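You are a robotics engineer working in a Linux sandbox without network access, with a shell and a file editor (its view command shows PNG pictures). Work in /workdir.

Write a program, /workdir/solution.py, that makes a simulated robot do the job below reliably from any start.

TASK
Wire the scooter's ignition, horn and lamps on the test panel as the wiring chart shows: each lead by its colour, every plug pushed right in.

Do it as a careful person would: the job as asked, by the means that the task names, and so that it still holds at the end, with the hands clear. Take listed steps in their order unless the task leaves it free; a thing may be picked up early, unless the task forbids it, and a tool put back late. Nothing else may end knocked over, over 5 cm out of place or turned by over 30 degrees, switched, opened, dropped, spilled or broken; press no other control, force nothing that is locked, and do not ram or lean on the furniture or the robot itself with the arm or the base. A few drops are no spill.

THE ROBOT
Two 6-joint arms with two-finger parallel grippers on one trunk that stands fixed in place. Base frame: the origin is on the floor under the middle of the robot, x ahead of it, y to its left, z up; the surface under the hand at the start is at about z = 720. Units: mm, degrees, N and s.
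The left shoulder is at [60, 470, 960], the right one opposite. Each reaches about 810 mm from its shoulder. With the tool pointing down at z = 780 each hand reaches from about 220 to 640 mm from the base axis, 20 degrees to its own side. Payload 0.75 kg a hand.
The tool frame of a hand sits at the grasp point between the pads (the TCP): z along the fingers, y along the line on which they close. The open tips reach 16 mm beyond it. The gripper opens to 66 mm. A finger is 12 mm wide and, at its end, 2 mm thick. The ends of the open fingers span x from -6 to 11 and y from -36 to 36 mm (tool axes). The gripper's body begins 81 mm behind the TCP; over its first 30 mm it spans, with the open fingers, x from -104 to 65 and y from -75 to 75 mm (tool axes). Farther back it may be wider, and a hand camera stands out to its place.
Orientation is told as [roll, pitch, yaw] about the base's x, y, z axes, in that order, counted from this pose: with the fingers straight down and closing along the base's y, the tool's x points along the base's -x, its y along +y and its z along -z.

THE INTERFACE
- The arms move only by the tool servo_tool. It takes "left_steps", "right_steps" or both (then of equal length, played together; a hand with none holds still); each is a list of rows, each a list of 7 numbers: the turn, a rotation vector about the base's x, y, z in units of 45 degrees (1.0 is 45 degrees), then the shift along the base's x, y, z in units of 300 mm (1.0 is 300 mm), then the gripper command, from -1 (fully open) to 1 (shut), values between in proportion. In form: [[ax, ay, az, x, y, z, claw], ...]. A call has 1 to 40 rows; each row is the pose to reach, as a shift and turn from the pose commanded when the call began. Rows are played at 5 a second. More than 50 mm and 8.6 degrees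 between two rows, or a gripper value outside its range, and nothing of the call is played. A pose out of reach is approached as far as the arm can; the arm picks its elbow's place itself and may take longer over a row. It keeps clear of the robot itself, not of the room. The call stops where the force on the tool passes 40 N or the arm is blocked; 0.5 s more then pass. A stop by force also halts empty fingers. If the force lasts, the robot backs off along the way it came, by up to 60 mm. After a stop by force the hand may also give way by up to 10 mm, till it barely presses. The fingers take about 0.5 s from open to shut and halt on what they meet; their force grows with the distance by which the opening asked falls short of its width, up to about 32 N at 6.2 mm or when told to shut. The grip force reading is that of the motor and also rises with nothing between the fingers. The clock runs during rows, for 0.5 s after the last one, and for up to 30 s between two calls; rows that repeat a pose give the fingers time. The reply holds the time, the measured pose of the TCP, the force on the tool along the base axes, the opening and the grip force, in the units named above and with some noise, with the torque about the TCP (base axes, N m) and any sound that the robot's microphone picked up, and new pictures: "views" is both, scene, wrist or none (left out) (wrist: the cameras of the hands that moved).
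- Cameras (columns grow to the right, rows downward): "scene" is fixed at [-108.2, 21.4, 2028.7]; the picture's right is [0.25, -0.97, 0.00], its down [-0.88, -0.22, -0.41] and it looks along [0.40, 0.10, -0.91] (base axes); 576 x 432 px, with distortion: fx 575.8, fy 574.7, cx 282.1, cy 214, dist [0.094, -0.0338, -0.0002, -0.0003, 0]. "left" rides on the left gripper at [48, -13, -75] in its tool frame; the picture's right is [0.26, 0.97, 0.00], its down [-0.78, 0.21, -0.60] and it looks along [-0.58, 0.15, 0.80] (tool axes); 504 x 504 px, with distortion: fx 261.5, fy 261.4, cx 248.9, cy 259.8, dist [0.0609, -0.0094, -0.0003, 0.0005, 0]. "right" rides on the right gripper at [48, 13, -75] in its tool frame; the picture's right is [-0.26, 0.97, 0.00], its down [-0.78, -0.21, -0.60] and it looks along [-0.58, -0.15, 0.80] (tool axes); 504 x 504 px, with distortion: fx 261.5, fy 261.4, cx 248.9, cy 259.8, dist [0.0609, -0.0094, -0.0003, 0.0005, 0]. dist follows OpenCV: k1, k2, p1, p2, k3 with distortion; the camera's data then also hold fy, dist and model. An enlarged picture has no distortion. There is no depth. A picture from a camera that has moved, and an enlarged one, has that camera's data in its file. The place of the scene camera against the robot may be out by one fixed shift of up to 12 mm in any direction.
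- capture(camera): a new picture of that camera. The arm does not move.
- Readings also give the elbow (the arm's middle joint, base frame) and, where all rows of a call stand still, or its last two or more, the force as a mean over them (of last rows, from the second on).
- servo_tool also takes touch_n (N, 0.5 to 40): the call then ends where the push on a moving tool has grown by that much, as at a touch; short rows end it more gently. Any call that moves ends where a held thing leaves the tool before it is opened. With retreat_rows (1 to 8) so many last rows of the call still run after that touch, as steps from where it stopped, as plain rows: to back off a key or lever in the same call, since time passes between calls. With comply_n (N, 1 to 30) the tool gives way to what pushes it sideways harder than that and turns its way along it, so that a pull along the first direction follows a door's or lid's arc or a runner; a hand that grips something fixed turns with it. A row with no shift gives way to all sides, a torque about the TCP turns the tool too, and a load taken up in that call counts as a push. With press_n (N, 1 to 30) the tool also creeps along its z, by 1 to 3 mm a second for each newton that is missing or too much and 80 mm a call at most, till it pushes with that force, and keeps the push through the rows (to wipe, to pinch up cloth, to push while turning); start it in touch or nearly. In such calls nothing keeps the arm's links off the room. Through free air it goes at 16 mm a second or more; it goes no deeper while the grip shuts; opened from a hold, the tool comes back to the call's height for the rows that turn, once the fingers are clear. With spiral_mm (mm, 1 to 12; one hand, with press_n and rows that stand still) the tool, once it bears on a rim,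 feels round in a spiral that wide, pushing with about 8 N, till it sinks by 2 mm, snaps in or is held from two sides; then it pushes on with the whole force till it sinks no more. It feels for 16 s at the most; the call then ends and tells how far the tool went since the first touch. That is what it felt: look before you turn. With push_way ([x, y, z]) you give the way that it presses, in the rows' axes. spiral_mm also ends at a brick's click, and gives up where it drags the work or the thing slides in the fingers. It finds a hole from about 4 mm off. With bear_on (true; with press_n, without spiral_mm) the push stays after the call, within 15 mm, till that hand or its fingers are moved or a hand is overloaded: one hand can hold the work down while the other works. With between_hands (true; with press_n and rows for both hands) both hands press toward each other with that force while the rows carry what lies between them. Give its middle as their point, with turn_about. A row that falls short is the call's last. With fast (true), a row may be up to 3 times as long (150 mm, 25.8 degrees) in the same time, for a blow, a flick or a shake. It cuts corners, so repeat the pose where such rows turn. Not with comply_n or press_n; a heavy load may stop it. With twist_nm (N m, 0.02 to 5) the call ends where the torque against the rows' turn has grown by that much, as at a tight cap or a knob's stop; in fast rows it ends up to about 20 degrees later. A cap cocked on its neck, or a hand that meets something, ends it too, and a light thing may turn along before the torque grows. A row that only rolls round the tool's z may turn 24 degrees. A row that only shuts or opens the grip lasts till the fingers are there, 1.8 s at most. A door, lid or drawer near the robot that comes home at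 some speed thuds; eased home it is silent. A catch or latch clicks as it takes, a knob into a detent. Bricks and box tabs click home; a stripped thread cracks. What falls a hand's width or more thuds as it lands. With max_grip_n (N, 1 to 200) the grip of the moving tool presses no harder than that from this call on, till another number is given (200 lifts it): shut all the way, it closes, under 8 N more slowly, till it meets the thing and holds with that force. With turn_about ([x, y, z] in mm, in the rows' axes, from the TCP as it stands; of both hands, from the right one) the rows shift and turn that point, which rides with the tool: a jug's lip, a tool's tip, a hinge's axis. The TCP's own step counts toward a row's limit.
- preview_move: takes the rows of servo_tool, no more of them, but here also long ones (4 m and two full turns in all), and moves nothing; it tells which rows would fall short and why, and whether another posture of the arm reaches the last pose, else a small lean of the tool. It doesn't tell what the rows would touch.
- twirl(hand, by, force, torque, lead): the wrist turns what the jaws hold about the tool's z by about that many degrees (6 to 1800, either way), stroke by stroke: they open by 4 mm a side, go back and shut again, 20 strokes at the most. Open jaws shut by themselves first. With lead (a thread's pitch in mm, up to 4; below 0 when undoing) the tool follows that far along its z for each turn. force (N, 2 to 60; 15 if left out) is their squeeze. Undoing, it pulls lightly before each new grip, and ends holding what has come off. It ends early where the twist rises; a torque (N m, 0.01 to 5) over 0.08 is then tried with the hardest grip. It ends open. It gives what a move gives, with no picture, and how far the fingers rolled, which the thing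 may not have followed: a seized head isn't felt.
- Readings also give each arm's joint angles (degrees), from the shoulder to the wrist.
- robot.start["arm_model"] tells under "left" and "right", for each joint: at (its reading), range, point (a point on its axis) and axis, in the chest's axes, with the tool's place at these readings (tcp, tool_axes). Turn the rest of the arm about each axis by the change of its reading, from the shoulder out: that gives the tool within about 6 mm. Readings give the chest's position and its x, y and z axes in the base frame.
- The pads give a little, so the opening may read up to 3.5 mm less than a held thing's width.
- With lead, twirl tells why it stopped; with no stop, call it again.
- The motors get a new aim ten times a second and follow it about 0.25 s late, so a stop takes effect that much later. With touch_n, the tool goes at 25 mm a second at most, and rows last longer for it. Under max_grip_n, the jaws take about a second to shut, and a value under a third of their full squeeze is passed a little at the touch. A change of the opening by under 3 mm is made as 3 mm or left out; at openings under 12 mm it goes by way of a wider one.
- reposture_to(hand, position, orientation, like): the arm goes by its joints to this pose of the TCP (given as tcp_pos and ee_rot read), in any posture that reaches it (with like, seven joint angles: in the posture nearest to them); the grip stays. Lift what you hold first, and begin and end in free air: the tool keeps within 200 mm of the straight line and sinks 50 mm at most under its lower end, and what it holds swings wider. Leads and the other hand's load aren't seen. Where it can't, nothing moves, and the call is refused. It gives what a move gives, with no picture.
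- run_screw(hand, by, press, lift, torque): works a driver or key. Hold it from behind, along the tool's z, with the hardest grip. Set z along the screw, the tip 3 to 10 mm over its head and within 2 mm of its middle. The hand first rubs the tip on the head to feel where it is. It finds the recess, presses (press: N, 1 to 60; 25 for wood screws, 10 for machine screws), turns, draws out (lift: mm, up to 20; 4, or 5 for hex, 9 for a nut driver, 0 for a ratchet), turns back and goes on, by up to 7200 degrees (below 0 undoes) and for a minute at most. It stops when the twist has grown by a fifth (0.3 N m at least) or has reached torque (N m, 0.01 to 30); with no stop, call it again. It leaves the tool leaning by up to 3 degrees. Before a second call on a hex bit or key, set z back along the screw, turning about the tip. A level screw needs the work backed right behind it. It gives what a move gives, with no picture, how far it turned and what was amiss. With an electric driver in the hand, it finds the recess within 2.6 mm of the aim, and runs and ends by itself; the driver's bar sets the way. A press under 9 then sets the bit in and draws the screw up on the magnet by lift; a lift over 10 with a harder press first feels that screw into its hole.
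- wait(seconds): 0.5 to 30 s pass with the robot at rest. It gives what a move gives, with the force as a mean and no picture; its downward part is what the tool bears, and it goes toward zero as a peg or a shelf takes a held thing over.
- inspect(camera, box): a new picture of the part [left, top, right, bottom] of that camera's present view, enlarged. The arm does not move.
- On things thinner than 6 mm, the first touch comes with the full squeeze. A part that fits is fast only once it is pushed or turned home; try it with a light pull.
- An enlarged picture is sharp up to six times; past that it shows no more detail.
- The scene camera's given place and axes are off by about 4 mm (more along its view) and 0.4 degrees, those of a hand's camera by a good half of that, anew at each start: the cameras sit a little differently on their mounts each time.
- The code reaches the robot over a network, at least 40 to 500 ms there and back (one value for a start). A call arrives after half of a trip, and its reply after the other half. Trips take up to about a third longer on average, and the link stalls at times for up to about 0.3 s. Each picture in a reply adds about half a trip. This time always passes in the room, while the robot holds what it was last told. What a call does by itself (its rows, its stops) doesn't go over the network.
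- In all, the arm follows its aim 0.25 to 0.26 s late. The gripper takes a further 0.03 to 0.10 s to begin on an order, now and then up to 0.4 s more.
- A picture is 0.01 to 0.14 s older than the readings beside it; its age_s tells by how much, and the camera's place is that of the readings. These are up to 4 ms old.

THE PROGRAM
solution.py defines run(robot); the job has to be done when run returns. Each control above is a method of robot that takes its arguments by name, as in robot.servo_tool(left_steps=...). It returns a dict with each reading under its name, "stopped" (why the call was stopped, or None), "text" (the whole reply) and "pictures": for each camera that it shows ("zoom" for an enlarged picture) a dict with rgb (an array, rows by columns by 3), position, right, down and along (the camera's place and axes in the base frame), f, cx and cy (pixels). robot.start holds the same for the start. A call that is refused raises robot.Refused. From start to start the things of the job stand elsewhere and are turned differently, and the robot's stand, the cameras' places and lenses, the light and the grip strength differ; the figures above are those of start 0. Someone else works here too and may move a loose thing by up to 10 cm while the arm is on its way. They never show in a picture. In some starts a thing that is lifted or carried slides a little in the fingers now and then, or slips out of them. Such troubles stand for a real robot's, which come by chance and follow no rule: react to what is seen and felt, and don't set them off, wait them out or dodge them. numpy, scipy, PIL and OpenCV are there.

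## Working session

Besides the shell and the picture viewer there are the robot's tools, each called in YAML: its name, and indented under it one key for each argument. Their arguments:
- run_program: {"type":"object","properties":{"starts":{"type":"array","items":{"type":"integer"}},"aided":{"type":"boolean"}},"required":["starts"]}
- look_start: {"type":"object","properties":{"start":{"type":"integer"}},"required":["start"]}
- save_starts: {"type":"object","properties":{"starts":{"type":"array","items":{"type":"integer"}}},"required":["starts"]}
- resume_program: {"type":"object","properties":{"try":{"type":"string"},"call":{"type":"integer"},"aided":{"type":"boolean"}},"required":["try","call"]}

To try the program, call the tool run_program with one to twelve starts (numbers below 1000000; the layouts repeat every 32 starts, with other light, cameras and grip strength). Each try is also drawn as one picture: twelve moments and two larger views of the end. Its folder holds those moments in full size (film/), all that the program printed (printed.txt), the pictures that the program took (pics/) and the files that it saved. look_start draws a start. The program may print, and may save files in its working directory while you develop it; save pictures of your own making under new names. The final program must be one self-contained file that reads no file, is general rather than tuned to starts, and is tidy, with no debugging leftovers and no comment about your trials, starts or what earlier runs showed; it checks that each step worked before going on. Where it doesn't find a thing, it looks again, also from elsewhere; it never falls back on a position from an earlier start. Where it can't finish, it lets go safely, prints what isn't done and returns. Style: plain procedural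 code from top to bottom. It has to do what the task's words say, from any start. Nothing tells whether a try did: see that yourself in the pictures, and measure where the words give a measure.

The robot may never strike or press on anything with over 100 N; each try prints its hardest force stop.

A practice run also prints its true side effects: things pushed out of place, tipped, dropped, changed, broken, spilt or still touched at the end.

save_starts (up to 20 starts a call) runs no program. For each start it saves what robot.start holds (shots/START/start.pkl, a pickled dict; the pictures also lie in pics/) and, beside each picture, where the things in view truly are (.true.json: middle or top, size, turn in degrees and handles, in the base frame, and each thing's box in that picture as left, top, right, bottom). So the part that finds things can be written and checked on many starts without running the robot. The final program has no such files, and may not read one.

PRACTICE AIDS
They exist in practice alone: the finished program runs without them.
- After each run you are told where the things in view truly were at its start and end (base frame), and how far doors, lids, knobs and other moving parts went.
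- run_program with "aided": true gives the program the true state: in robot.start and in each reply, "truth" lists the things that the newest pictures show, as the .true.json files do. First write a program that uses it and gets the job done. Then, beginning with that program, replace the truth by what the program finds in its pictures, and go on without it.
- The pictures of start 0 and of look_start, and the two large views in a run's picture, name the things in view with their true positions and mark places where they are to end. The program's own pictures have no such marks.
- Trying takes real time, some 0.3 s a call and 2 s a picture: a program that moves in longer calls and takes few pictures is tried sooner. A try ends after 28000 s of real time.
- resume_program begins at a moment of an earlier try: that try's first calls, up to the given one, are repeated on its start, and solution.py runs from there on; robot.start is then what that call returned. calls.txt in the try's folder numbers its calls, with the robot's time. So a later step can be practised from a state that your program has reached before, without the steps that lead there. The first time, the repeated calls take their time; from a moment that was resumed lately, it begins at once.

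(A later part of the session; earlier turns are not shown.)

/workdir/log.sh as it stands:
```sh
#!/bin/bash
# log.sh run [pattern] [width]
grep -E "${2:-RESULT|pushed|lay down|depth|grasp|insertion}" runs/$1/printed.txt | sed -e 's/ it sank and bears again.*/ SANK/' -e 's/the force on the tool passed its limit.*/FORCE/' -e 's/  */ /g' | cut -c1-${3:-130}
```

```bash
cd /workdir && cat job.py
```

```text
# ---------------------------------------------------------------- room to move

# Upright shapes: x, y, half length, half width, rounding and top.
FIXTURES = [
    (0, 0, 2000, 2000, 0, BOARD_Z), (0, 0, *PLATE_HALF, 0, PLATE_Z),
    (-4, 142, 14, 39.5, 0, 0), (-4, 42, 14, 39.5, 0, 0), (-4, -50, 14, 21.5, 0, 0), (-4, -140, 14, 21.5, 0, 0),  # socket blocks
    (-72, 35, 14, 99.5, 0, 0), (-72, -115, 14, 21.5, 0, 0),
    (58, 142, 44, 44, 44, 10), (56, 42, 17, 35, 0, 14), (80, 42, 15, 8, 0, 8), (58, -50, 36, 36, 36, 0),  # magneto, coil, horn
    (58, -140, 44, 44, 44, 24), (-70, -163, 16, 22, 0, 2), (-70, 163, 19, 24, 0, 10),  # lamps, switch
    (0, 200, 20, 5, 0, -28), (0, -200, 20, 5, 0, -28), (110, 0, 5, 20, 0, -28), (-110, 0, 5, 20, 0, -28),  # cleats
    (265, 0, 100, 330, 0, -10), (276, 0, 100, 330, 0, 40), (289, 0, 100, 330, 0, 100), (305, 0, 100, 330, 0, 220),  # chart
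    (0, 770, 2000, 200, 0, 2000), (220, -740, 300, 300, 0, 200)]  # wall, engine
TRUNK = (0, 0, 172, 600, 0, 885)


def lattice(xs, ys, zs):
    return np.stack(np.meshgrid(xs, ys, zs), -1).reshape(-1, 3).astype(float)


def hand_points(opening):
    """Points on the fingers, the gripper's body, the two cameras and the wrist, in the tool's frame."""
    sections = np.array([(-81, -30, 25, 2, 40), (-30, -18, 16, 2, 25), (-6, -9.3, 12.2, 1, 14), (16, -1.4, 8.9, 0, 2)])
    parts = []
    for z in (16, 11, 5, -2, -10, -20, -32, -45, -60):
        back, front, inner, outer = (np.interp(z, sections[:, 0], column) for column in sections.T[1:])
        parts.append(lattice([back, front], np.outer([-1, 1], np.array([inner, outer]) + opening / 2).ravel(), z))
    across = np.linspace(-1, 1, 5)
    return np.vstack(parts + [
        lattice([-30, 25], np.linspace(-75, 75, 13), [-81, -125]), lattice([-35, 35], [-35, 35], [-160, -200]),
        lattice([36, 48], 20 * across, -72), lattice([50, 66], 30 * across, [-81, -110]),
        lattice([-55, -80], 25 * across, -81), lattice(-104, 25 * across, [-96, -130])])


def distance_to(shapes, points):
    s = np.reshape(shapes, (-1, 6))
    d = np.abs(points[:, None, :2] - s[:, :2]) - s[:, 2:4] + s[:, 4:5]
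    flat = norm(d.clip(0), axis=2) + d.max(2).clip(None, 0) - s[:, 4]
    high = points[:, None, 2] - s[:, 5]
    return np.where((flat > 0) & (high > 0), np.hypot(flat, high), np.maximum(flat, high)).min(1, initial=1e3)


def seated_shapes(top):
    return [(*SOCKETS[socket][:2], 7, 7, 7, top) for socket in state['seated']]


def awkwardness(hand, T, points):
    """A price for a pose: it grows toward the joints' limits and toward things, and is endless beyond them."""
    panel = nudge(state['x'][:6])
    q = inverse(hand, panel @ T) - state['x'][arm_part(hand)][OFFSET]
    slack = np.minimum(q - LIMITS[0], LIMITS[1] - q)
    if slack.min() < 0:
        return np.inf
    placed, reach = apply(T, points), norm(points - FINGERTIP, axis=1)
    room = np.minimum(distance_to(FIXTURES + seated_shapes(36), placed), distance_to([TRUNK], apply(panel, placed))) - 0.04 * reach
    if room.min() < 0:
        return np.inf
    crowded = (1 - room / (1 + 0.08 * reach)).clip(0).max()
    brushed = (1 - distance_to(seated_shapes(75), placed) / 15).clip(0, 1).max()
    return ((1 - slack / [20, 20, 20, 20, 27, 20]).clip(0) ** 2).sum() * 4 + crowded * 4 + brushed * 2


def raised(T, height):
    return frame(p=height * UP) @ T


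def above(T, points, level):
    """The pose lifted, if need be, till all the points are at this level."""
    return raised(T, max(0, level - apply(T, points)[:, 2].min()))


def holding(hand):
    return state[hand]['opening'] == 0 and 9 < state[hand]['gap'] < 16


def way_up(hand, q, points, level):
    """Joint readings from q straight up till the points are at this level. The tool stays parallel unless the wrist would bend through."""
    start = true_tool(hand, q)
    path = [q] + line(hand, start, above(start, points, level), 20)
    if min(step[4] for step in path) < min(q[4] - 2, 16) or np.abs(np.diff(path, axis=0)).max() > 20:
        path = [bring_to(hand, q, true_tool(hand, step)[:3, 3]) for step in path]
    return path


def travel(hand, T, level=110, load=()):
    """Go to T by way of a level that the hand and its load stay above."""
    points = np.vstack([hand_points(state[hand]['opening']), *load])
    for _ in range(3):
        up, down = (way_up(hand, q, points, level) for q in (state[hand]['q'], joints_for(hand, T)))
        first, last = up[-1], down[-1]
        start, end = (true_tool(hand, q)[:3, 3] for q in (first, last))
        n = int(max(np.abs(last - first).max() / 7, norm(end - start) / 35)) + 1
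        across = []
        for s in np.arange(1, n) / n:
            q = first + (last - first) * s
            pose = frame(true_tool(hand, q)[:3, :3], start + (end - start) * s)
            across.append(bring_to(hand, q, above(pose, points, level)[:3, 3]))
        follow(hand, up[1:] + across + down[::-1], hold=1)
        if norm(tool(hand)[:3, 3] - T[:3, 3]) < 20:
            return True
        note(hand, 'SHORT', T[:3, 3])  # DEBUG
        if len(load) and not holding(hand):
            break
    return False


def right_wrist(hand):
    """If the wrist has bent through to its other side, lift the hand and bring the arm back to its usual posture."""
    robot = state['robot']
    if state['reply'][hand + '_joint angles'][5] < 0:
        note(hand, 'FLIPPED')  # DEBUG
        glide(hand, above(tool(hand), hand_points(66), 200))
        take_readings(robot.reposture_to(hand=hand, position=[310, -440 * SIDE[hand], SOCKET_HEIGHT + 260], orientation=[0, 0, 0],
                                         like=robot.start[hand + '_joint angles']))


def park(hand):
    right_wrist(hand)
    state[hand]['opening'] = 66.0
    travel(hand, inv(nudge(state['x'][:6])) @ frame(attitude(0, 0), (310, -440 * SIDE[hand], SOCKET_HEIGHT + 260)), 140)


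def call_up(hand):
    """Make this the hand at work, with the other one out of its way."""
    if state['at work'] not in (None, hand):
        park(state['at work'])
    right_wrist(hand)
    state['at work'] = hand


def outward(hand, point):
    return heading_of(apply(nudge(state['x'][:6]), point) - state[hand]['shoulder'])


# ---------------------------------------------------------------- getting to know the arms

def viewpoint(target, R, distance):
    return frame(R, np.array(target, float) - distance * R[:, 2] - 10 * R[:, 0])


def learn_arm(hand):
    """Look at the panel from several sides, to learn where the arm, its camera and its fingers truly are."""
    call_up(hand)
    pics = []
    side = -SIDE[hand]
    for (x, y), swing, tilt, distance in [((-30, 90), 30, 0, 190), ((-30, 20), 80, 25, 90), ((-30, 40), 85, 50, 80),
                                          ((-30, 100), -25, 0, 100), ((-10, 130), 115, -35, 90), ((-30, 40), 0, 35, 110)]:
        target = np.array([x, y * side, 0])
        options = [viewpoint(target, attitude(outward(hand, target) + side * swing * s, tilt + more), distance)
                   for s in (1, 0.75, 0.5, 0.25, 0) for more in (0, -15, 15, 30, 45)]
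        T = next((T for T in options if awkwardness(hand, T, hand_points(66)) < 3), None)
        if T is not None:
            travel(hand, T, 60)
            pics.append(look(hand))
            note(hand, 'learn', pics[-1]['marks'], pic=pics[-1])  # DEBUG
            if not pics[0]['marks']:
                return False
    if sum(pic['marks'] > 0 for pic in pics) < 3:
        return False
    find_fingers(hand, pics)
    return True


# ---------------------------------------------------------------- finding plugs

LOOKOUTS = [(x, y, BOARD_Z) for y in (260, -260, 100, -100, 370, -370) for x in (-110, 50)] + [(-140, 0, BOARD_Z)]


def close_up(hand, point, half):
    """An enlarged picture of what lies within so many mm of a point."""
    arm = state[hand]
    T = tool(hand) @ tool_camera(hand)
    pic = dict(f=262, cx=252, cy=252, T=T)
    size = np.clip(half * pic['f'] / max(apply(inv(T), point)[2], 30), 42, 250)
    corner = np.clip(pixels(pic, point) - size, 0, 504 - 2 * size)
    pic = dict(state['robot'].inspect(camera=hand, box=[int(b) for b in (*corner, *(corner + 2 * size))])['pictures']['zoom'])
    arm['q'] = inverse(hand, camera_frame(pic) @ inv(arm['mount']))
    return dict(pic, T=tool(hand) @ tool_camera(hand))


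def measure_plug(hand, colour, P, doubt, sway, least=0.62):
    """The pose of the plug that should be near P, or None if too few of its edges are seen."""
    pic = close_up(hand, P[:3, 3], 30 + 2 * doubt)
    ray = unit(P[:3, 3] - pic['T'][:3, 3])
    rough, score = match_plug([pic], colour, P, doubt * np.eye(3) + 1.5 * doubt * np.outer(ray, ray), sway)
    fits = []
    for start, rounds in ((P, 0), (rough, 0), (rough, 2), (P, 2)):
        if all(share < least + 0.18 for _, share in fits):
            fits.append(fit_plug(pic, start, rounds))
    P, share = max(fits, key=lambda fit: fit[1])
    note(hand, 'plug', colour, score, share, P[:3, 3], P[:3, 2], pic=pic, plug=P)  # DEBUG
    return P if share > least else None


def mouth(socket):
    return np.array([*SOCKETS[socket][:2], 0.0])


def standing_plug(socket, short=0):
    return plug_frame(mouth(socket) + (BODY + short) * UP, -UP)


def sockets_of(colour):
    return [socket for socket, lead in state['seated'].items() if lead == colour]


def stands_in(P, sockets):
    return any(norm(P[:3, 3] - mouth(socket) - BODY * UP) < 16 and P[2, 2] < -0.5 for socket in sockets)


def overlook(target, turned, slant=0):
    """Bring the nearer hand's camera over a place and take a picture."""
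    options = [(awkwardness(hand, T, hand_points(66)) + abs(tilt - slant) / 15 + abs(swing - turned) / 20 + (hand != state['at work']) * 2
                + SIDE[hand] * target[1] / 100, hand, T)
               for hand in SIDE for swing in range(-120, 121, 30) for tilt in (0, -15, 15, 30, 45)
               for T in [above(viewpoint(target, attitude(outward(hand, target) + swing, tilt), 180), hand_points(66), 120)]]
    price, hand, T = min(options, key=lambda option: option[0])
    if price == np.inf:
        return None
    call_up(hand)
    state[hand]['opening'] = 66.0
    travel(hand, T)
    return look(hand)


def find_loose_plugs(colour, socket):
    """The plugs of a colour that are not known to be in a socket; the search begins where the lead was last seen."""
    near = state['last seen'][colour]
    views = [(near, 0), (near, 60), (near, -60)] + [(place, 0) for place in sorted(LOOKOUTS, key=lambda place: norm(place - near))]
    found, wanted = [], 2 - len(sockets_of(colour))
    for n, (target, turned) in enumerate(views):
        if len(found) == wanted or (found and n >= 3):
            break
        pic = overlook(np.array(target, float), turned)
        if pic is None:
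            continue
        note(pic['hand'], 'overlook', target, pic['marks'], pic=pic)  # DEBUG
        roughs = [rough for rough in spot_plugs(pic, colour) if not stands_in(rough, state['seated'])][:5]
        if socket in state['tried'] and norm(target[:2] - mouth(socket)[:2]) < 100:
            roughs.append(standing_plug(socket, 3))
        for rough in roughs:
            if len(found) < wanted and all(norm(rough[:3, 3] - other[:3, 3]) > 10 for other in found):
                P = measure_plug(pic['hand'], colour, rough, 4, 0.3)
                if P is not None and not stands_in(P, state['seated']) and all(norm(P[:3, 3] - other[:3, 3]) > 10 for other in found):
                    found.append(P)
    return found


# ---------------------------------------------------------------- taking hold

GOOD_ANGLES, RELEASE = (50, 56, 61), 26


def grasp_pose(P, angle, lean=0, shallow=0):
    """The tool's pose on a plug, with this angle between fingers and pin, leaning to the side about the plug's axis."""
    R = turn([0, -angle, 0])
    fingertip = np.array([shallow - 4.7 + 5.15 * abs(R[2, 2]), 0, 3])
    return plug_frame(P[:3, 3], P[:3, 2]) @ frame(turn([0, 0, lean])) @ frame(R, fingertip - R @ FINGERTIP)


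def hover(G, height):
    """The grasp drawn back so that the plug stays in the plane between the fingers."""
    return frame(p=height * unit(UP - G[:3, 1] * G[2, 1] - 0.2 * G[:3, 2])) @ G


def upright(H, socket, height, heading):
    """The tool's pose that holds the plug over a socket with the pin's tip at a height. H is the plug's pose in the hand."""
    plug = plug_frame((*SOCKETS[socket][:2], height + PIN_TIP), -UP, -zyz(heading, 90)[:, 2])
    return plug @ inv(plug_frame(H[:3, 3], H[:3, 2], -UP))


def plan_insertion(hand, H, socket):
    """The price and the heading of the easiest way to put the held plug into the socket."""
    if not 35 < np.degrees(np.arccos(H[2, 2])) < 66:
        return np.inf, 0
    points = hand_points(RELEASE)
    return min((max(awkwardness(hand, upright(H, socket, z, heading), points) for z in (-15, 30)) + abs(wrap(heading - 25)) / 60, heading)
               for heading in range(-130, 131, 5))


def ideal_hold(angle):
    """The pose in the hand of a plug that is held as planned."""
    return inv(grasp_pose(np.eye(4), angle)) @ plug_frame((0, 0, 0), UP)


def insertion_price(hand, angle, socket):
    """What it will cost to put a plug that is held at this angle straight into the socket."""
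    key = hand, angle, socket, len(state['seated'])
    if key not in state['prices']:
        state['prices'][key] = plan_insertion(hand, ideal_hold(angle), socket)[0] + abs(angle - GOOD_ANGLES[0]) / 6
    return state['prices'][key]


def plan_grasp(hand, P, socket):
    """The price and the figures of the best grasp on a plug; one that has to be followed by a second grasp costs more."""
    best = np.inf, None
    regrasp = min(min(insertion_price(hand, angle, socket) for angle in GOOD_ANGLES) + 9, 22)
    if inverse(hand, nudge(state['x'][:6]) @ frame(attitude(outward(hand, P[:3, 3]), 60), P[:3, 3]))[2] < LIMITS[0, 2]:
        return best
    for angle in GOOD_ANGLES + (75, 90, 105, 120):
        onward = min(insertion_price(hand, angle, socket), regrasp)
        for opening, shallow in ((32, 0), (24, 1.4), (21, 2.9)):
            points = hand_points(opening)
            for lean in sorted([-7, 7, *range(-180, 180, 12)], key=abs):
                G = grasp_pose(P, angle, lean, shallow)
                price = onward + shallow * 1.5 + 4 * (1 + G[2, 2])
                if price < best[0] and G[2, 2] < -0.45:
                    price += awkwardness(hand, G, points)
                    if price < best[0]:
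                        best = price, (opening, angle, lean, shallow)
    return best


def check_hold(hand, colour):
    """Whether the fingers hold a plug. Its pose in the hand is measured anew, and kept unless a clearer view has shown the same."""
    arm = state[hand]
    if not holding(hand):
        note(hand, 'LOST')  # DEBUG
        return False
    pic = dict(close_up(hand, apply(tool(hand), FINGERTIP), 42), T=tool_camera(hand))
    fits = [fit_plug(pic, arm['plug'], 0)]
< truncated lines 323-426 >
...tter hold."""
    T = plan_rest(hand, colour, socket)
    if T is None:
        glide(hand, raised(tool(hand), -60), step=5, touch_n=10)
    elif carry(hand, colour, raised(T, 20)):
        glide(hand, T, step=5)
        settle(hand, T, tolerance=1.5, tries=2)
    state['last seen'][colour] = apply(tool(hand), state[hand]['plug'][:3, 3])
    let_go(hand)


# ---------------------------------------------------------------- keeping the leads in order

def leaning_pose(hand, place, heading, way, lean):
    """The easiest pose of the tool that has the held plug at a place, with about this heading, and its tail leaning about that way."""
    H, points = state[hand]['plug'], hand_points(0)
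    options = []
    for swing, veer, more in lattice(range(-60, 46, 15), (-20, 0, 20), (-15, 0, 15)):
        R = turn((lean + more) * zyz(way + veer + 90, 90)[:, 2]) @ upright(H, 'HORN HORN', 0, heading + swing)[:3, :3]
        T = frame(R, place - R @ H[:3, 3])
        options.append((awkwardness(hand, T, points) + abs(swing) / 40 + abs(veer) / 40 + abs(more) / 20, T))
    price, T = min(options, key=lambda option: option[0])
    return T if price < np.inf else None


def wave(hand, places, level, *lean):
    """Take the held plug through these places with its tail leaning; the way to the first one keeps above a level."""
    for T in [leaning_pose(hand, place, *lean) for place in places]:
        note(hand, 'wave', None if T is None else ((T @ state[hand]['plug'])[:3, 3], heading_of(-(T @ state[hand]['plug'])[:3, 2])))  # DEBUG
        if T is not None and holding(hand):
            travel(hand, T, level, [FINGERTIP])
            level = -100
            if state.get('watch'): scene((-60, 0, 80), 300)  # DEBUG


def hang_out(hand, colour, socket):
    """Lift the lead clear of the board and set its free end down in front of the panel, where it is easy to take."""
    landing = np.array([-168, SOCKETS[socket][1] + 55, BOARD_Z])
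    places = [np.r_[tool(hand)[:2, 3], 280], landing + [10, -35, 316]] + [landing + 250 * zyz(-70, swing)[:, 2] for swing in (12, 30, 50)]
    wave(hand, places, -100, 70, 110, 35)
    state['last seen'][colour] = landing + [10, -30, 0]


def lay_loop(hand, socket, other):
    """Stretch the lead and bring its second plug down leaning, so that the loop falls away from the sockets that are still empty."""
    span = mouth(socket) - mouth(other)
    back = np.cross(unit(span), UP)
    stretch = min(norm(span) + 45, 170)
    top = mouth(other) + stretch * unit(span) + (20 + np.sqrt(190 ** 2 - stretch ** 2)) * UP
    places = [top + 15 * back, mouth(socket) + 20 * back + 70 * UP, mouth(socket) + 50 * UP]
    wave(hand, places, 90, plan_insertion(hand, state[hand]['plug'], socket)[1], heading_of(back), 50)


# ---------------------------------------------------------------- plugging in

FINGER_CORNER = np.array([8.9, 0.0, 16.0])


def steer(hand, point, place):
    follow(hand, [bring_to(hand, state[hand]['q'], place, point)], hold=1)


def touch_down(hand, tip, target):
    """Steer the pin down onto the socket's mouth. It aims a little short, since the arm slides outward as it presses."""
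    target = target - 1.1 * zyz(outward(hand, target), 90)[:, 2]
    trail = [apply(tool(hand), tip) - target]  # DEBUG
    for height in (6, 4, 3, 3, 3, 3):
        miss = apply(tool(hand), tip) - target
        if norm(miss[:2]) > 0.9 or miss[2] > 4.5:
            steer(hand, tip, target + height * UP)
            trail.append(apply(tool(hand), tip) - target)  # DEBUG
    for height in (-1, -3):
        steer(hand, tip, target + height * UP)
        trail.append(apply(tool(hand), tip) - target)  # DEBUG
    note(hand, 'enter', *trail[-4:])  # DEBUG


def push(hand, point, place, forces):
    """Press a point of the tool down, harder each round till one round after a snap, and ease off. Tells whether it snapped.
    The push rocks round, since a plug jams unless it stands straight; only the light rounds are used far above the place."""
    arm = state[hand]
    out = zyz(outward(hand, place), 90)[:, 2]
    aim, snaps, bias = arm['q'] + arm['slack'], state['snaps'], 0
    miss = apply(tool(hand), point) - place
    trail = ['B']  # DEBUG
    for force in forces:
        if miss[2] < 4.5 if force < 6 else miss[2] > 7:
            continue
        last = state['snaps'] > snaps
        force = min(force, 17) if last else force
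        q = bring_to(hand, arm['q'], place + max(miss[2] - 4, 0) * UP, point)
        sway = [min(force / 2, 6) * (np.sin(a) * out + 0.35 * np.cos(a) * np.cross(UP, out)) for a in -np.arange(7) * np.pi / 3] + [0]
        aims = [q + yielding(hand, q, point, side + bias * out - force * UP) for side in sway]
        done = play(hand, aims, aim)
        aim = aims[-1] if done else arm['q']
        miss = apply(tool(hand), point) - place
        bias = np.clip(bias - 2 * (miss @ out + 0.08 * force), -4, 4)
        trail += [force, np.array([miss @ out, miss @ np.cross(UP, out), miss[2] + place[2]]), round(arm['force'][2]), '*' * (state['snaps'] - snaps)]  # DEBUG
        if last or not done or norm(miss[:2]) > 4 or norm(arm['force']) > 34 or (miss[2] < -2.5 and state['snaps'] == snaps):
            break
    note(hand, 'pushed', *trail)  # DEBUG
    play(hand, [(aim + arm['q']) / 2, arm['q']], aim)
    arm['slack'] = np.zeros(6)
    return state['snaps'] > snaps


def shortfall(hand, colour, socket):
    """How far the plug that stands in the socket is from being right down, or None if none is seen there."""
    P = measure_plug(hand, colour, standing_plug(socket, 1), 2, 0.1, least=0.52)
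    if P is None or P[2, 2] > -0.95:
        return None
    eye = (tool(hand) @ tool_camera(hand))[:3, 3] - mouth(socket)
    ray = P[:3, 3] - mouth(socket) - eye
    centre = eye - ray * (eye[:2] @ ray[:2]) / (ray[:2] @ ray[:2])
    return centre[2] - BODY if norm(centre[:2]) < 3 and norm(centre - eye - ray) < 0.06 * norm(ray) else None


def see_home(hand, colour, socket, snapped):
    """With the open fingers just behind a socket: tell whether a plug stands in it, and note whether that is right down.
    If it is not, it is pushed by its tail, where the fingers cannot slide."""
    for attempt in range(5):
        short = shortfall(hand, colour, socket)
        note(hand, 'short', short)  # DEBUG
        home = snapped if short is None else short < 0.1 + 0.25 * snapped + 0.2 * attempt
        if home or attempt == 4:
            break
        place = mouth(socket) + 1.5 * unit(tool(hand)[:3, 2] * [1, 1, 0]) + (2 * BODY + 1.5 + (4 if short is None else short)) * UP
        for back in (8, 3, 0, 0):
            steer(hand, FINGER_CORNER + back * UP, place + back / 2 * UP)
        set_opening(hand, 0, rows=4)
        if state[hand]['gap'] < 3:
            let_go(hand)
            return False
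        snapped |= push(hand, FINGER_CORNER, place * [1, 1, 0] + (2 * BODY + 3) * UP, (12, 17, 22, 25, 27, 28, 28))
        let_go(hand)
    state['seated'][socket], state['home'][socket] = colour, home
    return True


def push_again(colour, socket):
    """Go back to a plug that may stand too high in its socket, and tell whether it is there."""
    state['seated'].pop(socket, None)
    H = ideal_hold(GOOD_ANGLES[0])
    (price, heading), hand = min((plan_insertion(hand, H, socket), hand) for hand in SIDE)
    if price == np.inf:
        state['seated'][socket], state['home'][socket] = colour, False
        return True
    call_up(hand)
    state[hand]['opening'] = RELEASE
    T = upright(H, socket, -4, heading)
    travel(hand, T @ frame(p=-35 * UP))
    look(hand)
    glide(hand, T @ frame(p=-14 * UP), step=8)
    look(hand)
    return see_home(hand, colour, socket, False)


def insert(hand, colour, socket):
    """Carry the held plug to the socket and push it in, and tell whether it stands there."""
    arm = state[hand]
    for along, across in ((0, 0), (0, 0), (1.5, 0), (-1.5, 0), (0, 1.5), (0, -1.5)):
        price, heading = plan_insertion(hand, arm['plug'], socket)
        note(hand, 'insertion', price, heading)  # DEBUG
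        if price == np.inf or not carry(hand, colour, upright(arm['plug'], socket, 22, heading)):
            return False
        glide(hand, upright(arm['plug'], socket, 10, heading), step=8)
        pic = look(hand, (90, 0, 410, 320))
        note(hand, 'over', pic['marks'], pic=pic)  # DEBUG
        if not check_hold(hand, colour):
            return False
        if awkwardness(hand, upright(arm['plug'], socket, -15, heading), hand_points(RELEASE)) == np.inf:
            continue
        state['tried'].add(socket)
        tip = apply(arm['plug'], PIN_TIP * UP)
        touch_down(hand, tip, mouth(socket) + turn([0, 0, heading]) @ [along, across, 0])
        snapped = push(hand, tip, mouth(socket) - 11 * UP, (3, 4, 5, 9, 13) + (() if arm['shallow'] else (17, 20, 22)))
        if snapped or (apply(tool(hand), tip)[2] < -4 and check_hold(hand, colour) and apply(tool(hand) @ arm['plug'], PIN_TIP * UP)[2] < -6):
            let_go(hand)
            return see_home(hand, colour, socket, snapped)
        glide(hand, raised(tool(hand), 20), step=5)
        if not check_hold(hand, colour):
            return False
    return False


def connect(colour, socket, crossing):
    """Get a plug of this colour into the socket, and tell whether that worked."""
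    for _ in range(7):
        plugs = find_loose_plugs(colour, socket)
        if any(stands_in(P, [socket]) for P in plugs) and push_again(colour, socket):
            return True
        if not plugs:
            return False
        prices = [min((plan_grasp(hand, P, socket)[0], hand) for hand in SIDE) for P in plugs]
        note('left', 'options', prices)  # DEBUG
        i = np.argmin([price + norm(P[:3, 3] - state['last seen'][colour]) / 3 for (price, _), P in zip(prices, plugs)])
        (price, hand), other = prices[i], plugs[i - 1][:3, 3]
        state['last seen'][colour] = other
        if price == np.inf:
            return False
        if not pick(hand, colour, plugs[i], socket):
            continue
        if plan_insertion(hand, state[hand]['plug'], socket)[0] < np.inf:
            if crossing and sockets_of(colour):
                lay_loop(hand, socket, *sockets_of(colour))
            elif crossing:
                hang_out(hand, colour, socket)
            elif prices[i - 1][0] == np.inf:
                tow(hand, colour, other)
            if holding(hand) and insert(hand, colour, socket):
                return True
        if holding(hand):
            lay_down(hand, colour, socket)
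        else:
            state['last seen'][colour] = np.r_[tool(hand)[:2, 3], PLATE_Z]
    return False


# ---------------------------------------------------------------- checking the work

def is_empty(pic, socket):
    """Whether the socket's ring shows, which a plug would cover."""
    score = match_mark(pic, pic['rgb'].astype(np.float32).mean(2), pic['T'], state['marks'][list(SOCKETS).index(socket)], 2, 3)
    return score is not None and score.max() > 0.8


def check_work():
    """Look at every plug once more, since work on its neighbours may have drawn it out, and push again those that are not home."""
    unseen = [socket for socket in state['seated'] if state['home'][socket]]
    faulty = [socket for socket in state['seated'] if socket not in unseen]
    for turned in (0, 60, -60):
        for y in (-100, 0, 110):
            near = [socket for socket in unseen if abs(SOCKETS[socket][1] - y) < 65]
            pic = overlook(np.array([-35, y, BODY]), turned, 15) if near else None
            if pic is not None: note(pic['hand'], 'check', y, turned, pic['marks'], pic=pic)  # DEBUG
            for socket in near if pic is not None and pic['marks'] else ():
                short = np.inf if is_empty(pic, socket) else shortfall(pic['hand'], state['seated'][socket], socket)
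                note(pic['hand'], 'checked', socket, short)  # DEBUG
                if short is not None:
                    unseen.remove(socket)
                    faulty += [socket] * int(short > 1.5)
    note('left', 'unseen', unseen, faulty)  # DEBUG
    for socket in faulty:
        state['last seen'][state['seated'][socket]] = mouth(socket)
        push_again(state['seated'][socket], socket)


# ---------------------------------------------------------------- the job

# The wiring chart: each lead and its two sockets, in the order in which they are wired; where to look for its first plug;
# and whether it crosses aslant from the far row to the near one, so that its loop could sag over sockets that are still empty.
WIRING = [('red', ('MAGNETO IGN', 'COIL IGN'), (60, 255), False),
          ('yellow', ('MAGNETO LIGHT', 'SWITCH IN'), (20, 255), False),
          ('white', ('COIL STOP', 'SWITCH STOP'), (-70, 255), True),
          ('green', ('HORN HORN', 'SWITCH HORN'), (60, -255), True),
          ('blue', ('HEADLAMP HEAD', 'SWITCH HEAD'), (-25, -255), True),
          ('purple', ('TAIL LAMP TAIL', 'SWITCH TAIL'), (-70, -255), False)]


def find_panel():
    """Find the panel and learn both arms by it; if that fails, the arms are moved aside for another look."""
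    for _ in range(3):
        state['x'] = np.r_[panel_from_afar(), np.zeros(60)]
        state['P'] = np.diag(np.r_[0.1, 0.1, 2, 15, 15, 1, ARM_SPREAD, ARM_SPREAD] ** 2)
        if learn_arm('right') and learn_arm('left'):
            return True
        for hand in SIDE:
            park(hand)
    return False


def open_jobs():
    return [(colour, socket, crossing) for colour, sockets, _, crossing in WIRING for socket in sockets if socket not in state['seated']]


def wire_panel():
    for _ in range(3):
        for colour, socket, crossing in open_jobs():
            ok = connect(colour, socket, crossing)  # DEBUG=connect(colour, socket, crossing)
            print('RESULT', colour, socket, ok, state['home'].get(socket)); scene((-20, 0, 30), 300); dump(socket.replace(' ', '_'))  # DEBUG
        check_work()
        if not open_jobs():
            return


def run(robot):
    start_up(robot)
    state.update({'marks': draw_marks(), 'seated': {}, 'home': {}, 'tried': set(), 'prices': {}, 'at work': 'right',
                  'last seen': {colour: np.array([*place, BOARD_Z]) for colour, _, place, _ in WIRING}})
    try:
        if find_panel():
            dump('learnt')  # DEBUG
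            wire_panel()
        else:
            print('The panel was not found.')
    except robot.Refused as reason:
        print('A move was refused:', reason)
    if holding(state['at work']):
        let_go(state['at work'])
    park(state['at work'])
    for colour, sockets, _, _ in WIRING:
        for socket in sockets:
            if socket not in state['seated']:
                print(f'Not done: there is no {colour} plug in {socket}.')
            elif not state['home'][socket]:
                print(f'Not done: the {colour} plug in {socket} may not be right in.')
    scene((-20, 0, 30), 300); print(' ' * 3000)  # DEBUG
```

resume_program:
  try: "runs/028_start38"
  call: 208

```text
start 38: the program ran to its end; ended at 835 s after 326 calls; force stops 0; side effects: none; picture: runs/034_start38/film.png
truly, at the start (base frame, mm): red lead middle [530.0, 518.0, 735.0]; red plug middle [507.0, 434.0, 739.0], turned 1.0 degrees; red plug middle [555.0, 434.0, 739.0], turned 1.0 degrees; yellow lead middle [440.0, 517.0, 735.0]; yellow plug middle [417.0, 433.0, 739.0], turned 1.0 degrees; yellow plug middle [465.0, 433.0, 739.0], turned 1.0 degrees; white lead middle [349.0, 516.0, 735.0]; white plug middle [327.0, 432.0, 739.0], turned 1.0 degrees; white plug middle [375.0, 432.0, 739.0], turned 1.0 degrees; green lead middle [537.0, -150.0, 735.0]; green plug middle [512.0, -67.0, 739.0], turned 1.0 degrees; green plug middle [560.0, -66.0, 739.0], turned 1.0 degrees; blue lead middle [447.0, -151.0, 735.0]; blue plug middle [422.0, -68.0, 739.0], turned 1.0 degrees; blue plug middle [470.0, -68.0, 739.0], turned 1.0 degrees; purple lead middle [356.0, -152.0, 735.0]
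truly, at the end (base frame, mm): red lead middle [483.0, 306.0, 837.0]; red plug middle [445.0, 343.0, 779.0], turned -143.0 degrees; red plug middle [446.0, 243.0, 779.0], turned -117.0 degrees; yellow lead middle [423.0, 327.0, 850.0]; yellow plug middle [377.0, 296.0, 779.0], turned -141.0 degrees; yellow plug middle [445.0, 303.0, 779.0], turned -157.0 degrees; white lead middle [427.0, 252.0, 795.0]; white plug middle [378.0, 255.0, 779.0], turned 114.0 degrees; white plug middle [446.0, 203.0, 779.0], turned -147.0 degrees; green lead middle [418.0, 153.0, 789.0]; green plug middle [447.0, 131.0, 779.0], turned 43.0 degrees; green plug middle [378.0, 215.0, 779.0], turned -135.0 degrees; blue lead middle [415.0, 89.0, 796.0]; blue plug middle [448.0, 41.0, 779.0], turned 30.0 degrees; blue plug middle [379.0, 175.0, 779.0], turned -140.0 degrees; purple lead middle [356.0, -153.0, 735.0]
 0.99 0.84 [-118.6 -135.5 -24.2] [-0.48 0.85 -0.23] | -173 -148 143 q 67 31 74 -2 61 -1 g 65.7
 757.3 l options  ((8.71, left)) | -138 253 267 q -6 -20 115 -4 86 -8 g 65.9
 763.5 l grasp  8.71 (21, 61, -24, 2.90) [-118.6 -135.5 -24.2] 119.58 | -138 253 267 q -6 -20 115 -4 86 -8 g 65.9
 769.5 l plug p072 blue 0.99 0.85 [-118.5 -135.6 -25.2] [-0.47 0.85 -0.24] | -129 -151 16 q -66 60 49 16 92 -17 g 20.8
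 771.1 l plug p073 blue 0.99 0.77 [-118.4 -135.8 -26.0] [-0.48 0.84 -0.24] | -125 -145 -4 q -65 59 54 16 87 -19 g 20.8
 776.4 l down  [-0.2 0.3 0.0 0.4 0.2 2.6] | -120 -141 -15 q -64 61 53 16 86 -19 g 20.8
 779.3 l held p074 0.75 1.54 True [0.5 -0.1 14.1] 61.26 | -120 -143 15 q -65 58 53 16 89 -18 g 12.6
 779.3 l wave  ([-62.1 18.6 104.9], 26.73) | -120 -143 15 q -65 58 53 16 89 -18 g 12.6
 785.9 l scene p075 | -63 9 127 q -47 25 89 12 76 -88 g 12.6
 785.9 l wave  ([-49.1 4.0 70.0], 26.73) | -63 9 127 q -47 25 89 12 76 -88 g 12.6
 787.6 l scene p076 | -54 4 81 q -45 30 89 11 71 -88 g 12.6
 787.6 l wave  ([-67.0 -5.0 50.0], 26.73) | -54 4 81 q -45 30 89 11 71 -88 g 12.6
 789.1 l scene p077 | -66 -11 67 q -48 31 90 11 68 -91 g 12.6
 789.1 l insertion  0.38 40 | -66 -11 67 q -48 31 90 11 68 -91 g 12.6
 792.5 l held p078 0.75 0.13 True [0.4 -0.1 14.4] 62.27 | -74 -12 54 q -66 42 95 56 79 -139 g 12.6
 794.6 l over p079 11 | -78 -10 43 q -66 44 95 56 81 -141 g 12.6
 794.6 l held p080 0.78 0.07 True [0.3 -0.1 14.5] 62.35 | -78 -10 43 q -66 44 95 56 81 -141 g 12.6
 799.0 l enter  [-0.4 0.9 5.7] [0.4 -0.4 3.6] [0.8 -1.4 -1.6] [0.7 -1.5 -1.7] | -77 -14 32 q -66 47 93 56 81 -141 g 12.6
 807.7 l pushed  B 3 [0.3 0.0 -4.8] 4  4 [0.1 0.3 -8.2] 6  9 [-0.1 0.2 -10.2] 10  13 [-0.3 0.3 -11.2] 13  | -77 -13 22 q -66 48 92 56 80 -142 g 12.6
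 808.7 l held p081 0.60 0.55 False [0.3 -0.1 14.5] 62.35 | -77 -13 23 q -66 48 92 56 80 -142 g 12.6
 812.3 l plug p082 blue 1.00 0.66 [-67.6 -5.5 16.4] [0.01 0.00 -1.00] | -86 -20 38 q -68 46 92 55 82 -140 g 25.6
 812.3 l short  3.82 | -86 -20 38 q -68 46 92 55 82 -140 g 25.6
 824.9 l pushed  B 12 [1.4 0.9 26.9] 13 * 17 [0.3 1.3 26.5] 14 * | -72 -10 42 q -65 46 92 55 82 -140 g 6.3
 828.6 l plug p083 blue 1.00 0.71 [-67.3 -5.3 12.6] [-0.00 0.01 -1.00] | -81 -17 58 q -66 44 91 53 85 -138 g 26.5
 828.6 l short  -0.07 | -81 -17 58 q -66 44 91 53 85 -138 g 26.5
RESULT blue SWITCH HEAD True True
 828.6 l scene p084 | -81 -17 58 q -66 44 91 53 85 -138 g 26.5
dumped SWITCH_HEAD at 828.6
 834.9 l scene p085 | -131 251 267 q -6 -19 114 -4 86 -8 g 65.9
```

```bash
cd /workdir && sed -n 318,430p job.py
```

```text
    if not holding(hand):
        note(hand, 'LOST')  # DEBUG
        return False
    pic = dict(close_up(hand, apply(tool(hand), FINGERTIP), 42), T=tool_camera(hand))
    fits = [fit_plug(pic, arm['plug'], 0)]
    if fits[0][1] < 0.75:
        fits += [fit_plug(pic, H, 0) for H in search_fingers(pic, colour)]
    H, share = max(fits, key=lambda fit: fit[1])
    before, now = (pixels(pic, apply(pose, [PIN_TIP * UP, -BODY * UP])) for pose in (arm['plug'], H))
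    moved = norm(now - before, axis=1).max() * norm(H[:3, 3] - pic['T'][:3, 3]) / pic['f']
    if share > 0.56 and (moved > 0.7 or share > min(arm['clearness'], 0.75) - 0.05):
        arm['plug'], arm['clearness'] = H, share
    note(hand, 'held', share, moved, arm['plug'] is H, arm['plug'][:3, 3], np.degrees(np.arccos(arm['plug'][2, 2])), pic=pic, plug=H)  # DEBUG
    return True


def let_go(hand):
    """Open a little and draw the fingers back."""
    set_opening(hand, RELEASE, rows=3)
    glide(hand, raised(tool(hand) @ frame(p=-14 * UP), 10), step=8, hold=0)


def close_on(hand, colour, P, G):
    """Go to the grasp G on the plug at P, take it and lift it; tells whether it came."""
    glide(hand, G, step=3)
    settle(hand, G, tolerance=1, tries=2)
    note(hand, 'down', twist(inv(G) @ tool(hand)))  # DEBUG
    set_opening(hand, 0, rows=4)
    state[hand].update(plug=inv(tool(hand)) @ P, clearness=0)
    glide(hand, raised(G, 30), step=12)
    return check_hold(hand, colour)


def pick(hand, colour, P, socket):
    """Take the plug that was seen at P, and tell whether it came."""
    call_up(hand)
    for attempt in range(3):
        price, plan = plan_grasp(hand, P, socket)
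        note(hand, 'grasp', price, plan, P[:3, 3], heading_of(P[:3, 2]))  # DEBUG
        if plan is None:
            return False
        state[hand]['opening'], *grip = plan
        planned = P
        if not travel(hand, hover(grasp_pose(P, *grip), 40), 110 if attempt == 0 else -100):
            return False
        P = measure_plug(hand, colour, P, 5, 0.2)
        if P is None:
            return False
        if norm(P[:3, 3] - planned[:3, 3]) < 6 and P[:3, 2] @ planned[:3, 2] > 0.99:
            break
    glide(hand, hover(grasp_pose(P, *grip), 9), step=10)
    P = measure_plug(hand, colour, P, 2, 0.1)
    state[hand]['shallow'] = grip[2] > 2
    return P is not None and close_on(hand, colour, P, grasp_pose(P, *grip))


def carry(hand, colour, T):
    """Bring the held plug to where the tool is at T, and tell whether it is there and still held."""
    H = state[hand]['plug']
    start, end = (apply(pose, H[:3, 3])[:2] for pose in (tool(hand), T))
    route = np.c_[np.linspace(start, end, 12), np.zeros(12)]
    loops = [(*SOCKETS[socket][:2], 7, 7, 7, 1) for socket, lead in state['seated'].items() if lead != colour]
    level = 75 if distance_to(loops, route).min() < 35 else 40 if distance_to(FIXTURES[1:2], route + PLATE_Z * UP).min() < 10 else -20
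    return travel(hand, T, level if norm(end - start) > 20 else -100, [apply(H, PIN_TIP * UP)]) and check_hold(hand, colour)


# ---------------------------------------------------------------- putting a plug down for a better hold

RESTS = [(-150, y) for y in range(-240, 241, 40)] + [(x, y) for x in (-90, -45, 0, 45, 90) for y in (-245, 245)]


def plan_rest(hand, colour, socket):
    """The tool's pose that puts the held plug on the board, at a place from which either hand can take it well."""
    H = state[hand]['plug']
    held = inv(plug_frame(H[:3, 3], H[:3, 2], -UP))
    here = apply(tool(hand), H[:3, 3])[:2]
    anchors = [SOCKETS[seat][:2] for seat in sockets_of(colour)]
    root = (anchors + [state['last seen'][colour][:2]])[0]
    leads = [place[:2] for lead, place in state['last seen'].items() if lead != colour and len(sockets_of(lead)) < 2]
    points, best = hand_points(24), (np.inf, None)
    for place in np.array(RESTS):
        if any(norm(place - anchor) > 190 for anchor in anchors):
            continue
        cost = (norm(place - here) + norm(place - SOCKETS[socket][:2])) / 100 + sum(norm((place - lead) * [1, 0.7]) < 78 for lead in leads) * 8
        for swing in range(-75, 76, 15):
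            P = lying_plug(*place, BOARD_Z + RADIUS + 1, heading_of(place - root) + swing)
            price = cost + (swing / 45) ** 2
            if price < best[0]:
                price += awkwardness(hand, raised(P @ held, 3), points)
            if price < best[0]:
                price += min(30, *(insertion_price(taker, angle, socket) + awkwardness(taker, grasp_pose(P, angle), points) + (taker != hand)
                                   for taker in SIDE for angle in GOOD_ANGLES))
            if price < best[0]:
                best = price, P @ held
    note(hand, 'rest', best[0], None if best[1] is None else ((best[1] @ H)[:3, 3], heading_of((best[1] @ H)[:3, 2])))  # DEBUG
    return best[1]


def tow(hand, colour, place):
    """Carry the held plug far enough from the lead's other end, which is out of reach at this place, to draw that after it."""
    points = hand_points(0)
    poses = [true_tool(hand, bring_to(hand, state[hand]['q'], (x, y, 70))) for x, y in RESTS]
    T = min(poses, key=lambda T: abs(norm(T[:2, 3] - place[:2]) - 310) / 10 + abs(T[1, 3] - place[1]) / 40 + min(awkwardness(hand, T, points), 99))
    note(hand, 'tow', T[:3, 3])  # DEBUG
    return carry(hand, colour, T)


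def lay_down(hand, colour, socket):
    """Put the held plug on the board, to be taken again with a better hold."""
    T = plan_rest(hand, colour, socket)
    if T is None:
        glide(hand, raised(tool(hand), -60), step=5, touch_n=10)
    elif carry(hand, colour, raised(T, 20)):
```

```bash
cd /workdir && cat show.py; ./log.sh 034_start38 "RESULT|scene|wave|LOST|SHORT|FLIP" 150
```

```text
import sys
exec(open('/workdir/lib.py').read())
# usage: show.py rundir cols size n n n-m ...
run,cols,size=sys.argv[1],int(sys.argv[2]),int(sys.argv[3])
ims=[]; ns=[]
for a in sys.argv[4:]:
    if a[0].isdigit():
        b=a.split('-'); ns+=['p%03d'%i for i in range(int(b[0]),int(b[-1])+1)]
    else:
        import re
        ns+=[m.group(1) for m in re.finditer(r' %s (p\d\d\d)'%a, open(f'/workdir/runs/{run}/printed.txt').read())]
for n in ns:
    if not os.path.exists(f'/workdir/runs/{run}/{n}.pkl'): continue
    pic=load(run,n); im=bright(pic['rgb'])
    if pic['plug'] is not None:
        P=pic['plug']; X,_=plug_outline(apply(inv(P),pic['T'][:3,3])); X=np.vstack([X,[[0,0,PIN_TIP]]])
        for u in pixels(pic,apply(P,X)): cv2.circle(im,tuple(np.clip(u+.5,-999,999).astype(int)),1,(255,0,255),-1)
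    k=size/im.shape[1]; im=cv2.resize(im,None,fx=k,fy=k,interpolation=cv2.INTER_AREA if k<1 else cv2.INTER_CUBIC)
    cv2.putText(im,n+' '+pic['what'],(3,14),0,0.5,(0,255,255),1); ims.append(im)
sheet(ims,cols)
 340.1 l wave ([-65.8 263.1 280.0], 110.00) | -66 263 10 q 19 27 124 -51 54 -33 g 12.6
 344.1 l wave ([-158.0 42.0 280.0], 110.00) | -72 261 295 q -19 -21 116 23 69 -104 g 12.6
 346.7 l wave ([-150.2 28.2 208.5], 90.00) | -160 42 290 q -64 -4 101 28 90 -146 g 12.6
 348.3 l wave ([-125.2 -40.5 180.5], 90.00) | -153 26 226 q -58 1 103 18 80 -139 g 12.6
 350.1 l wave ([-102.5 -103.0 124.7], 90.00) | -133 -39 191 q -60 16 91 17 80 -140 g 12.6
RESULT white COIL STOP True True
 381.1 l scene p013 | -18 11 40 q -55 36 105 64 57 -127 g 25.6
 402.4 l wave ([-93.3 114.5 157.4], 52.07) | -132 51 19 q -44 26 111 3 55 -42 g 12.4
 408.3 l scene p020 | -92 110 172 q -32 -5 120 3 55 -81 g 12.4
 408.3 l wave ([-54.7 90.8 70.0], 52.07) | -92 110 172 q -32 -5 120 3 55 -81 g 12.4
 410.2 l scene p021 | -60 95 80 q -31 11 120 2 40 -80 g 12.4
 410.2 l wave ([-67.0 75.0 50.0], 52.07) | -60 95 80 q -31 11 120 2 40 -80 g 12.4
 411.8 l scene p022 | -66 75 64 q -35 20 109 4 54 -94 g 12.4
RESULT white SWITCH STOP True True
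 468.8 l scene p030 | -78 63 58 q -59 34 109 52 74 -139 g 25.8
 500.3 r wave ([62.5 -263.1 280.0], 110.00) | 63 -263 11 q 31 53 69 46 49 87 g 12.6
 510.2 r wave ([-158.0 -30.0 280.0], 130.00) | 63 -261 293 q 43 35 42 -6 78 -41 g 12.6
 513.4 r wave ([-150.2 -43.8 208.5], 130.00) | -166 -34 285 q 75 38 44 -21 60 -1 g 12.6
 515.0 r wave ([-125.2 -112.5 180.5], 110.00) | -158 -52 223 q 77 39 54 -34 58 1 g 12.6
 516.8 r wave ([-102.5 -175.0 124.7], 110.00) | -129 -116 197 q 70 33 65 -23 59 -5 g 12.6
RESULT green HORN HORN True True
 611.1 l scene p045 | -136 250 264 q -7 -20 116 -4 85 -8 g 65.7
 635.9 l wave ([-83.4 79.5 131.5], 38.66) | -124 -44 13 q -52 46 77 0 83 -21 g 12.4
 642.2 l scene p051 | -82 78 149 q -37 5 112 5 59 -77 g 12.4
 642.2 l wave ([-51.4 47.5 70.0], 38.66) | -82 78 149 q -37 5 112 5 59 -77 g 12.4
 644.0 l scene p052 | -55 49 80 q -37 18 108 5 51 -80 g 12.4
 644.0 l wave ([-67.0 35.0 50.0], 38.66) | -55 49 80 q -37 18 108 5 51 -80 g 12.4
 645.5 l scene p053 | -65 33 66 q -40 20 109 6 47 -82 g 12.4
RESULT green SWITCH HORN True True
 670.5 l scene p058 | -85 18 37 q -65 39 106 60 72 -143 g 26.2
 700.0 r wave ([-27.8 -261.3 280.0], 110.00) | -28 -261 12 q 38 41 91 45 39 89 g 12.6
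 709.2 r wave ([-158.0 -120.0 280.0], 110.00) | -29 -263 290 q 49 14 78 -6 58 -34 g 12.6
 711.6 r wave ([-150.2 -133.8 208.5], 110.00) | -163 -122 292 q 73 24 64 -22 64 -6 g 12.6
 713.4 r wave ([-125.2 -202.5 180.5], 110.00) | -155 -145 222 q 71 21 81 -25 50 -1 g 12.6
 715.2 r wave ([-102.5 -265.0 124.7], 110.00) | -132 -209 195 q 65 13 99 -24 39 -4 g 12.6
RESULT blue HEADLAMP HEAD True True
 751.8 l scene p069 | -138 253 267 q -6 -20 115 -4 86 -8 g 65.9
 779.3 l wave ([-62.1 18.6 104.9], 26.73) | -120 -143 15 q -65 58 53 16 89 -18 g 12.6
 785.9 l scene p075 | -63 9 127 q -47 25 89 12 76 -88 g 12.6
 785.9 l wave ([-49.1 4.0 70.0], 26.73) | -63 9 127 q -47 25 89 12 76 -88 g 12.6
 787.6 l scene p076 | -54 4 81 q -45 30 89 11 71 -88 g 12.6
 787.6 l wave ([-67.0 -5.0 50.0], 26.73) | -54 4 81 q -45 30 89 11 71 -88 g 12.6
 789.1 l scene p077 | -66 -11 67 q -48 31 90 11 68 -91 g 12.6
RESULT blue SWITCH HEAD True True
 828.6 l scene p084 | -81 -17 58 q -66 44 91 53 85 -138 g 26.5
 834.9 l scene p085 | -131 251 267 q -6 -19 114 -4 86 -8 g 65.9
```

```bash
cd /workdir && python3 show.py 034_start38 5 380 scene
```

```text
(no output)
```

View /workdir/tmp/m.png

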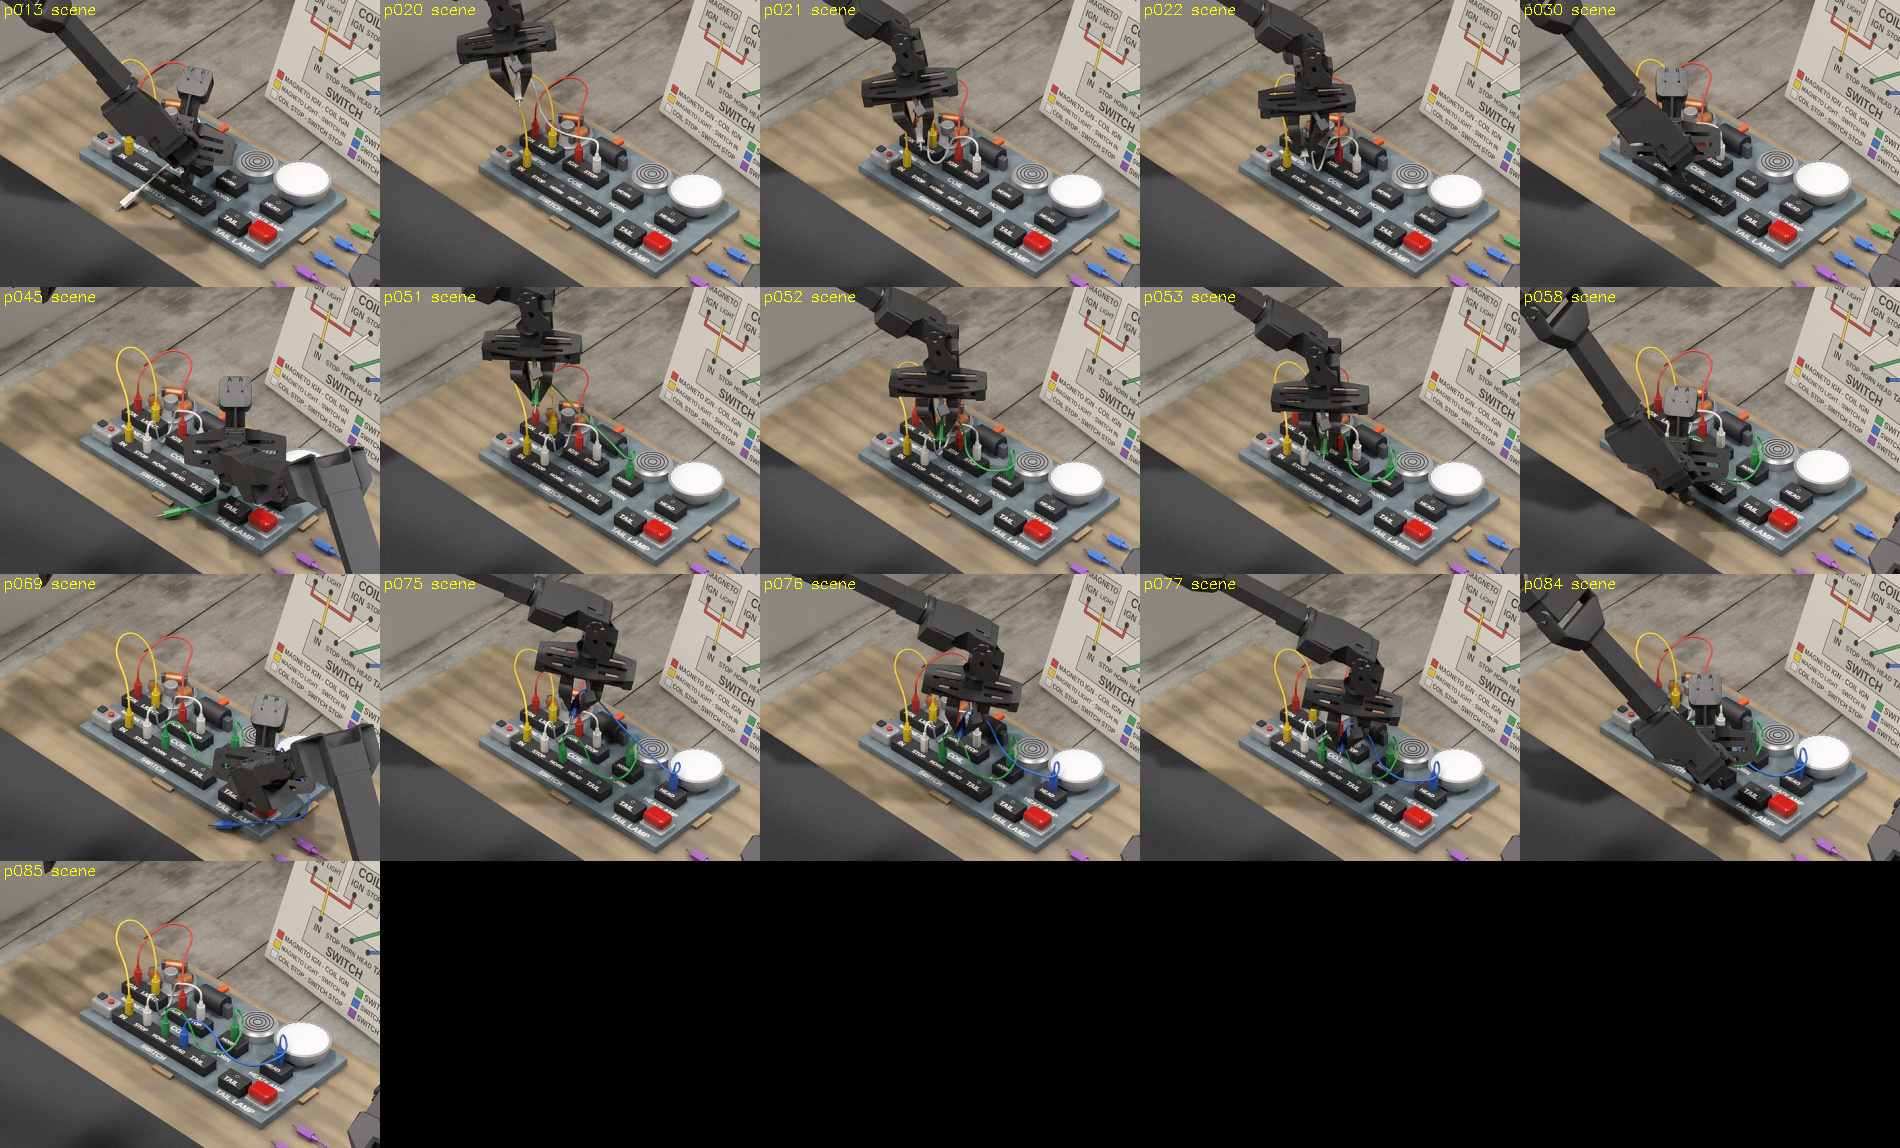

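```bash
cd /workdir && python3 show.py 034_start38 2 900 85 69 && cp tmp/m.png tmp/m1.png && python3 show.py 034_start38 4 450 over
```

```text
(no output)
```

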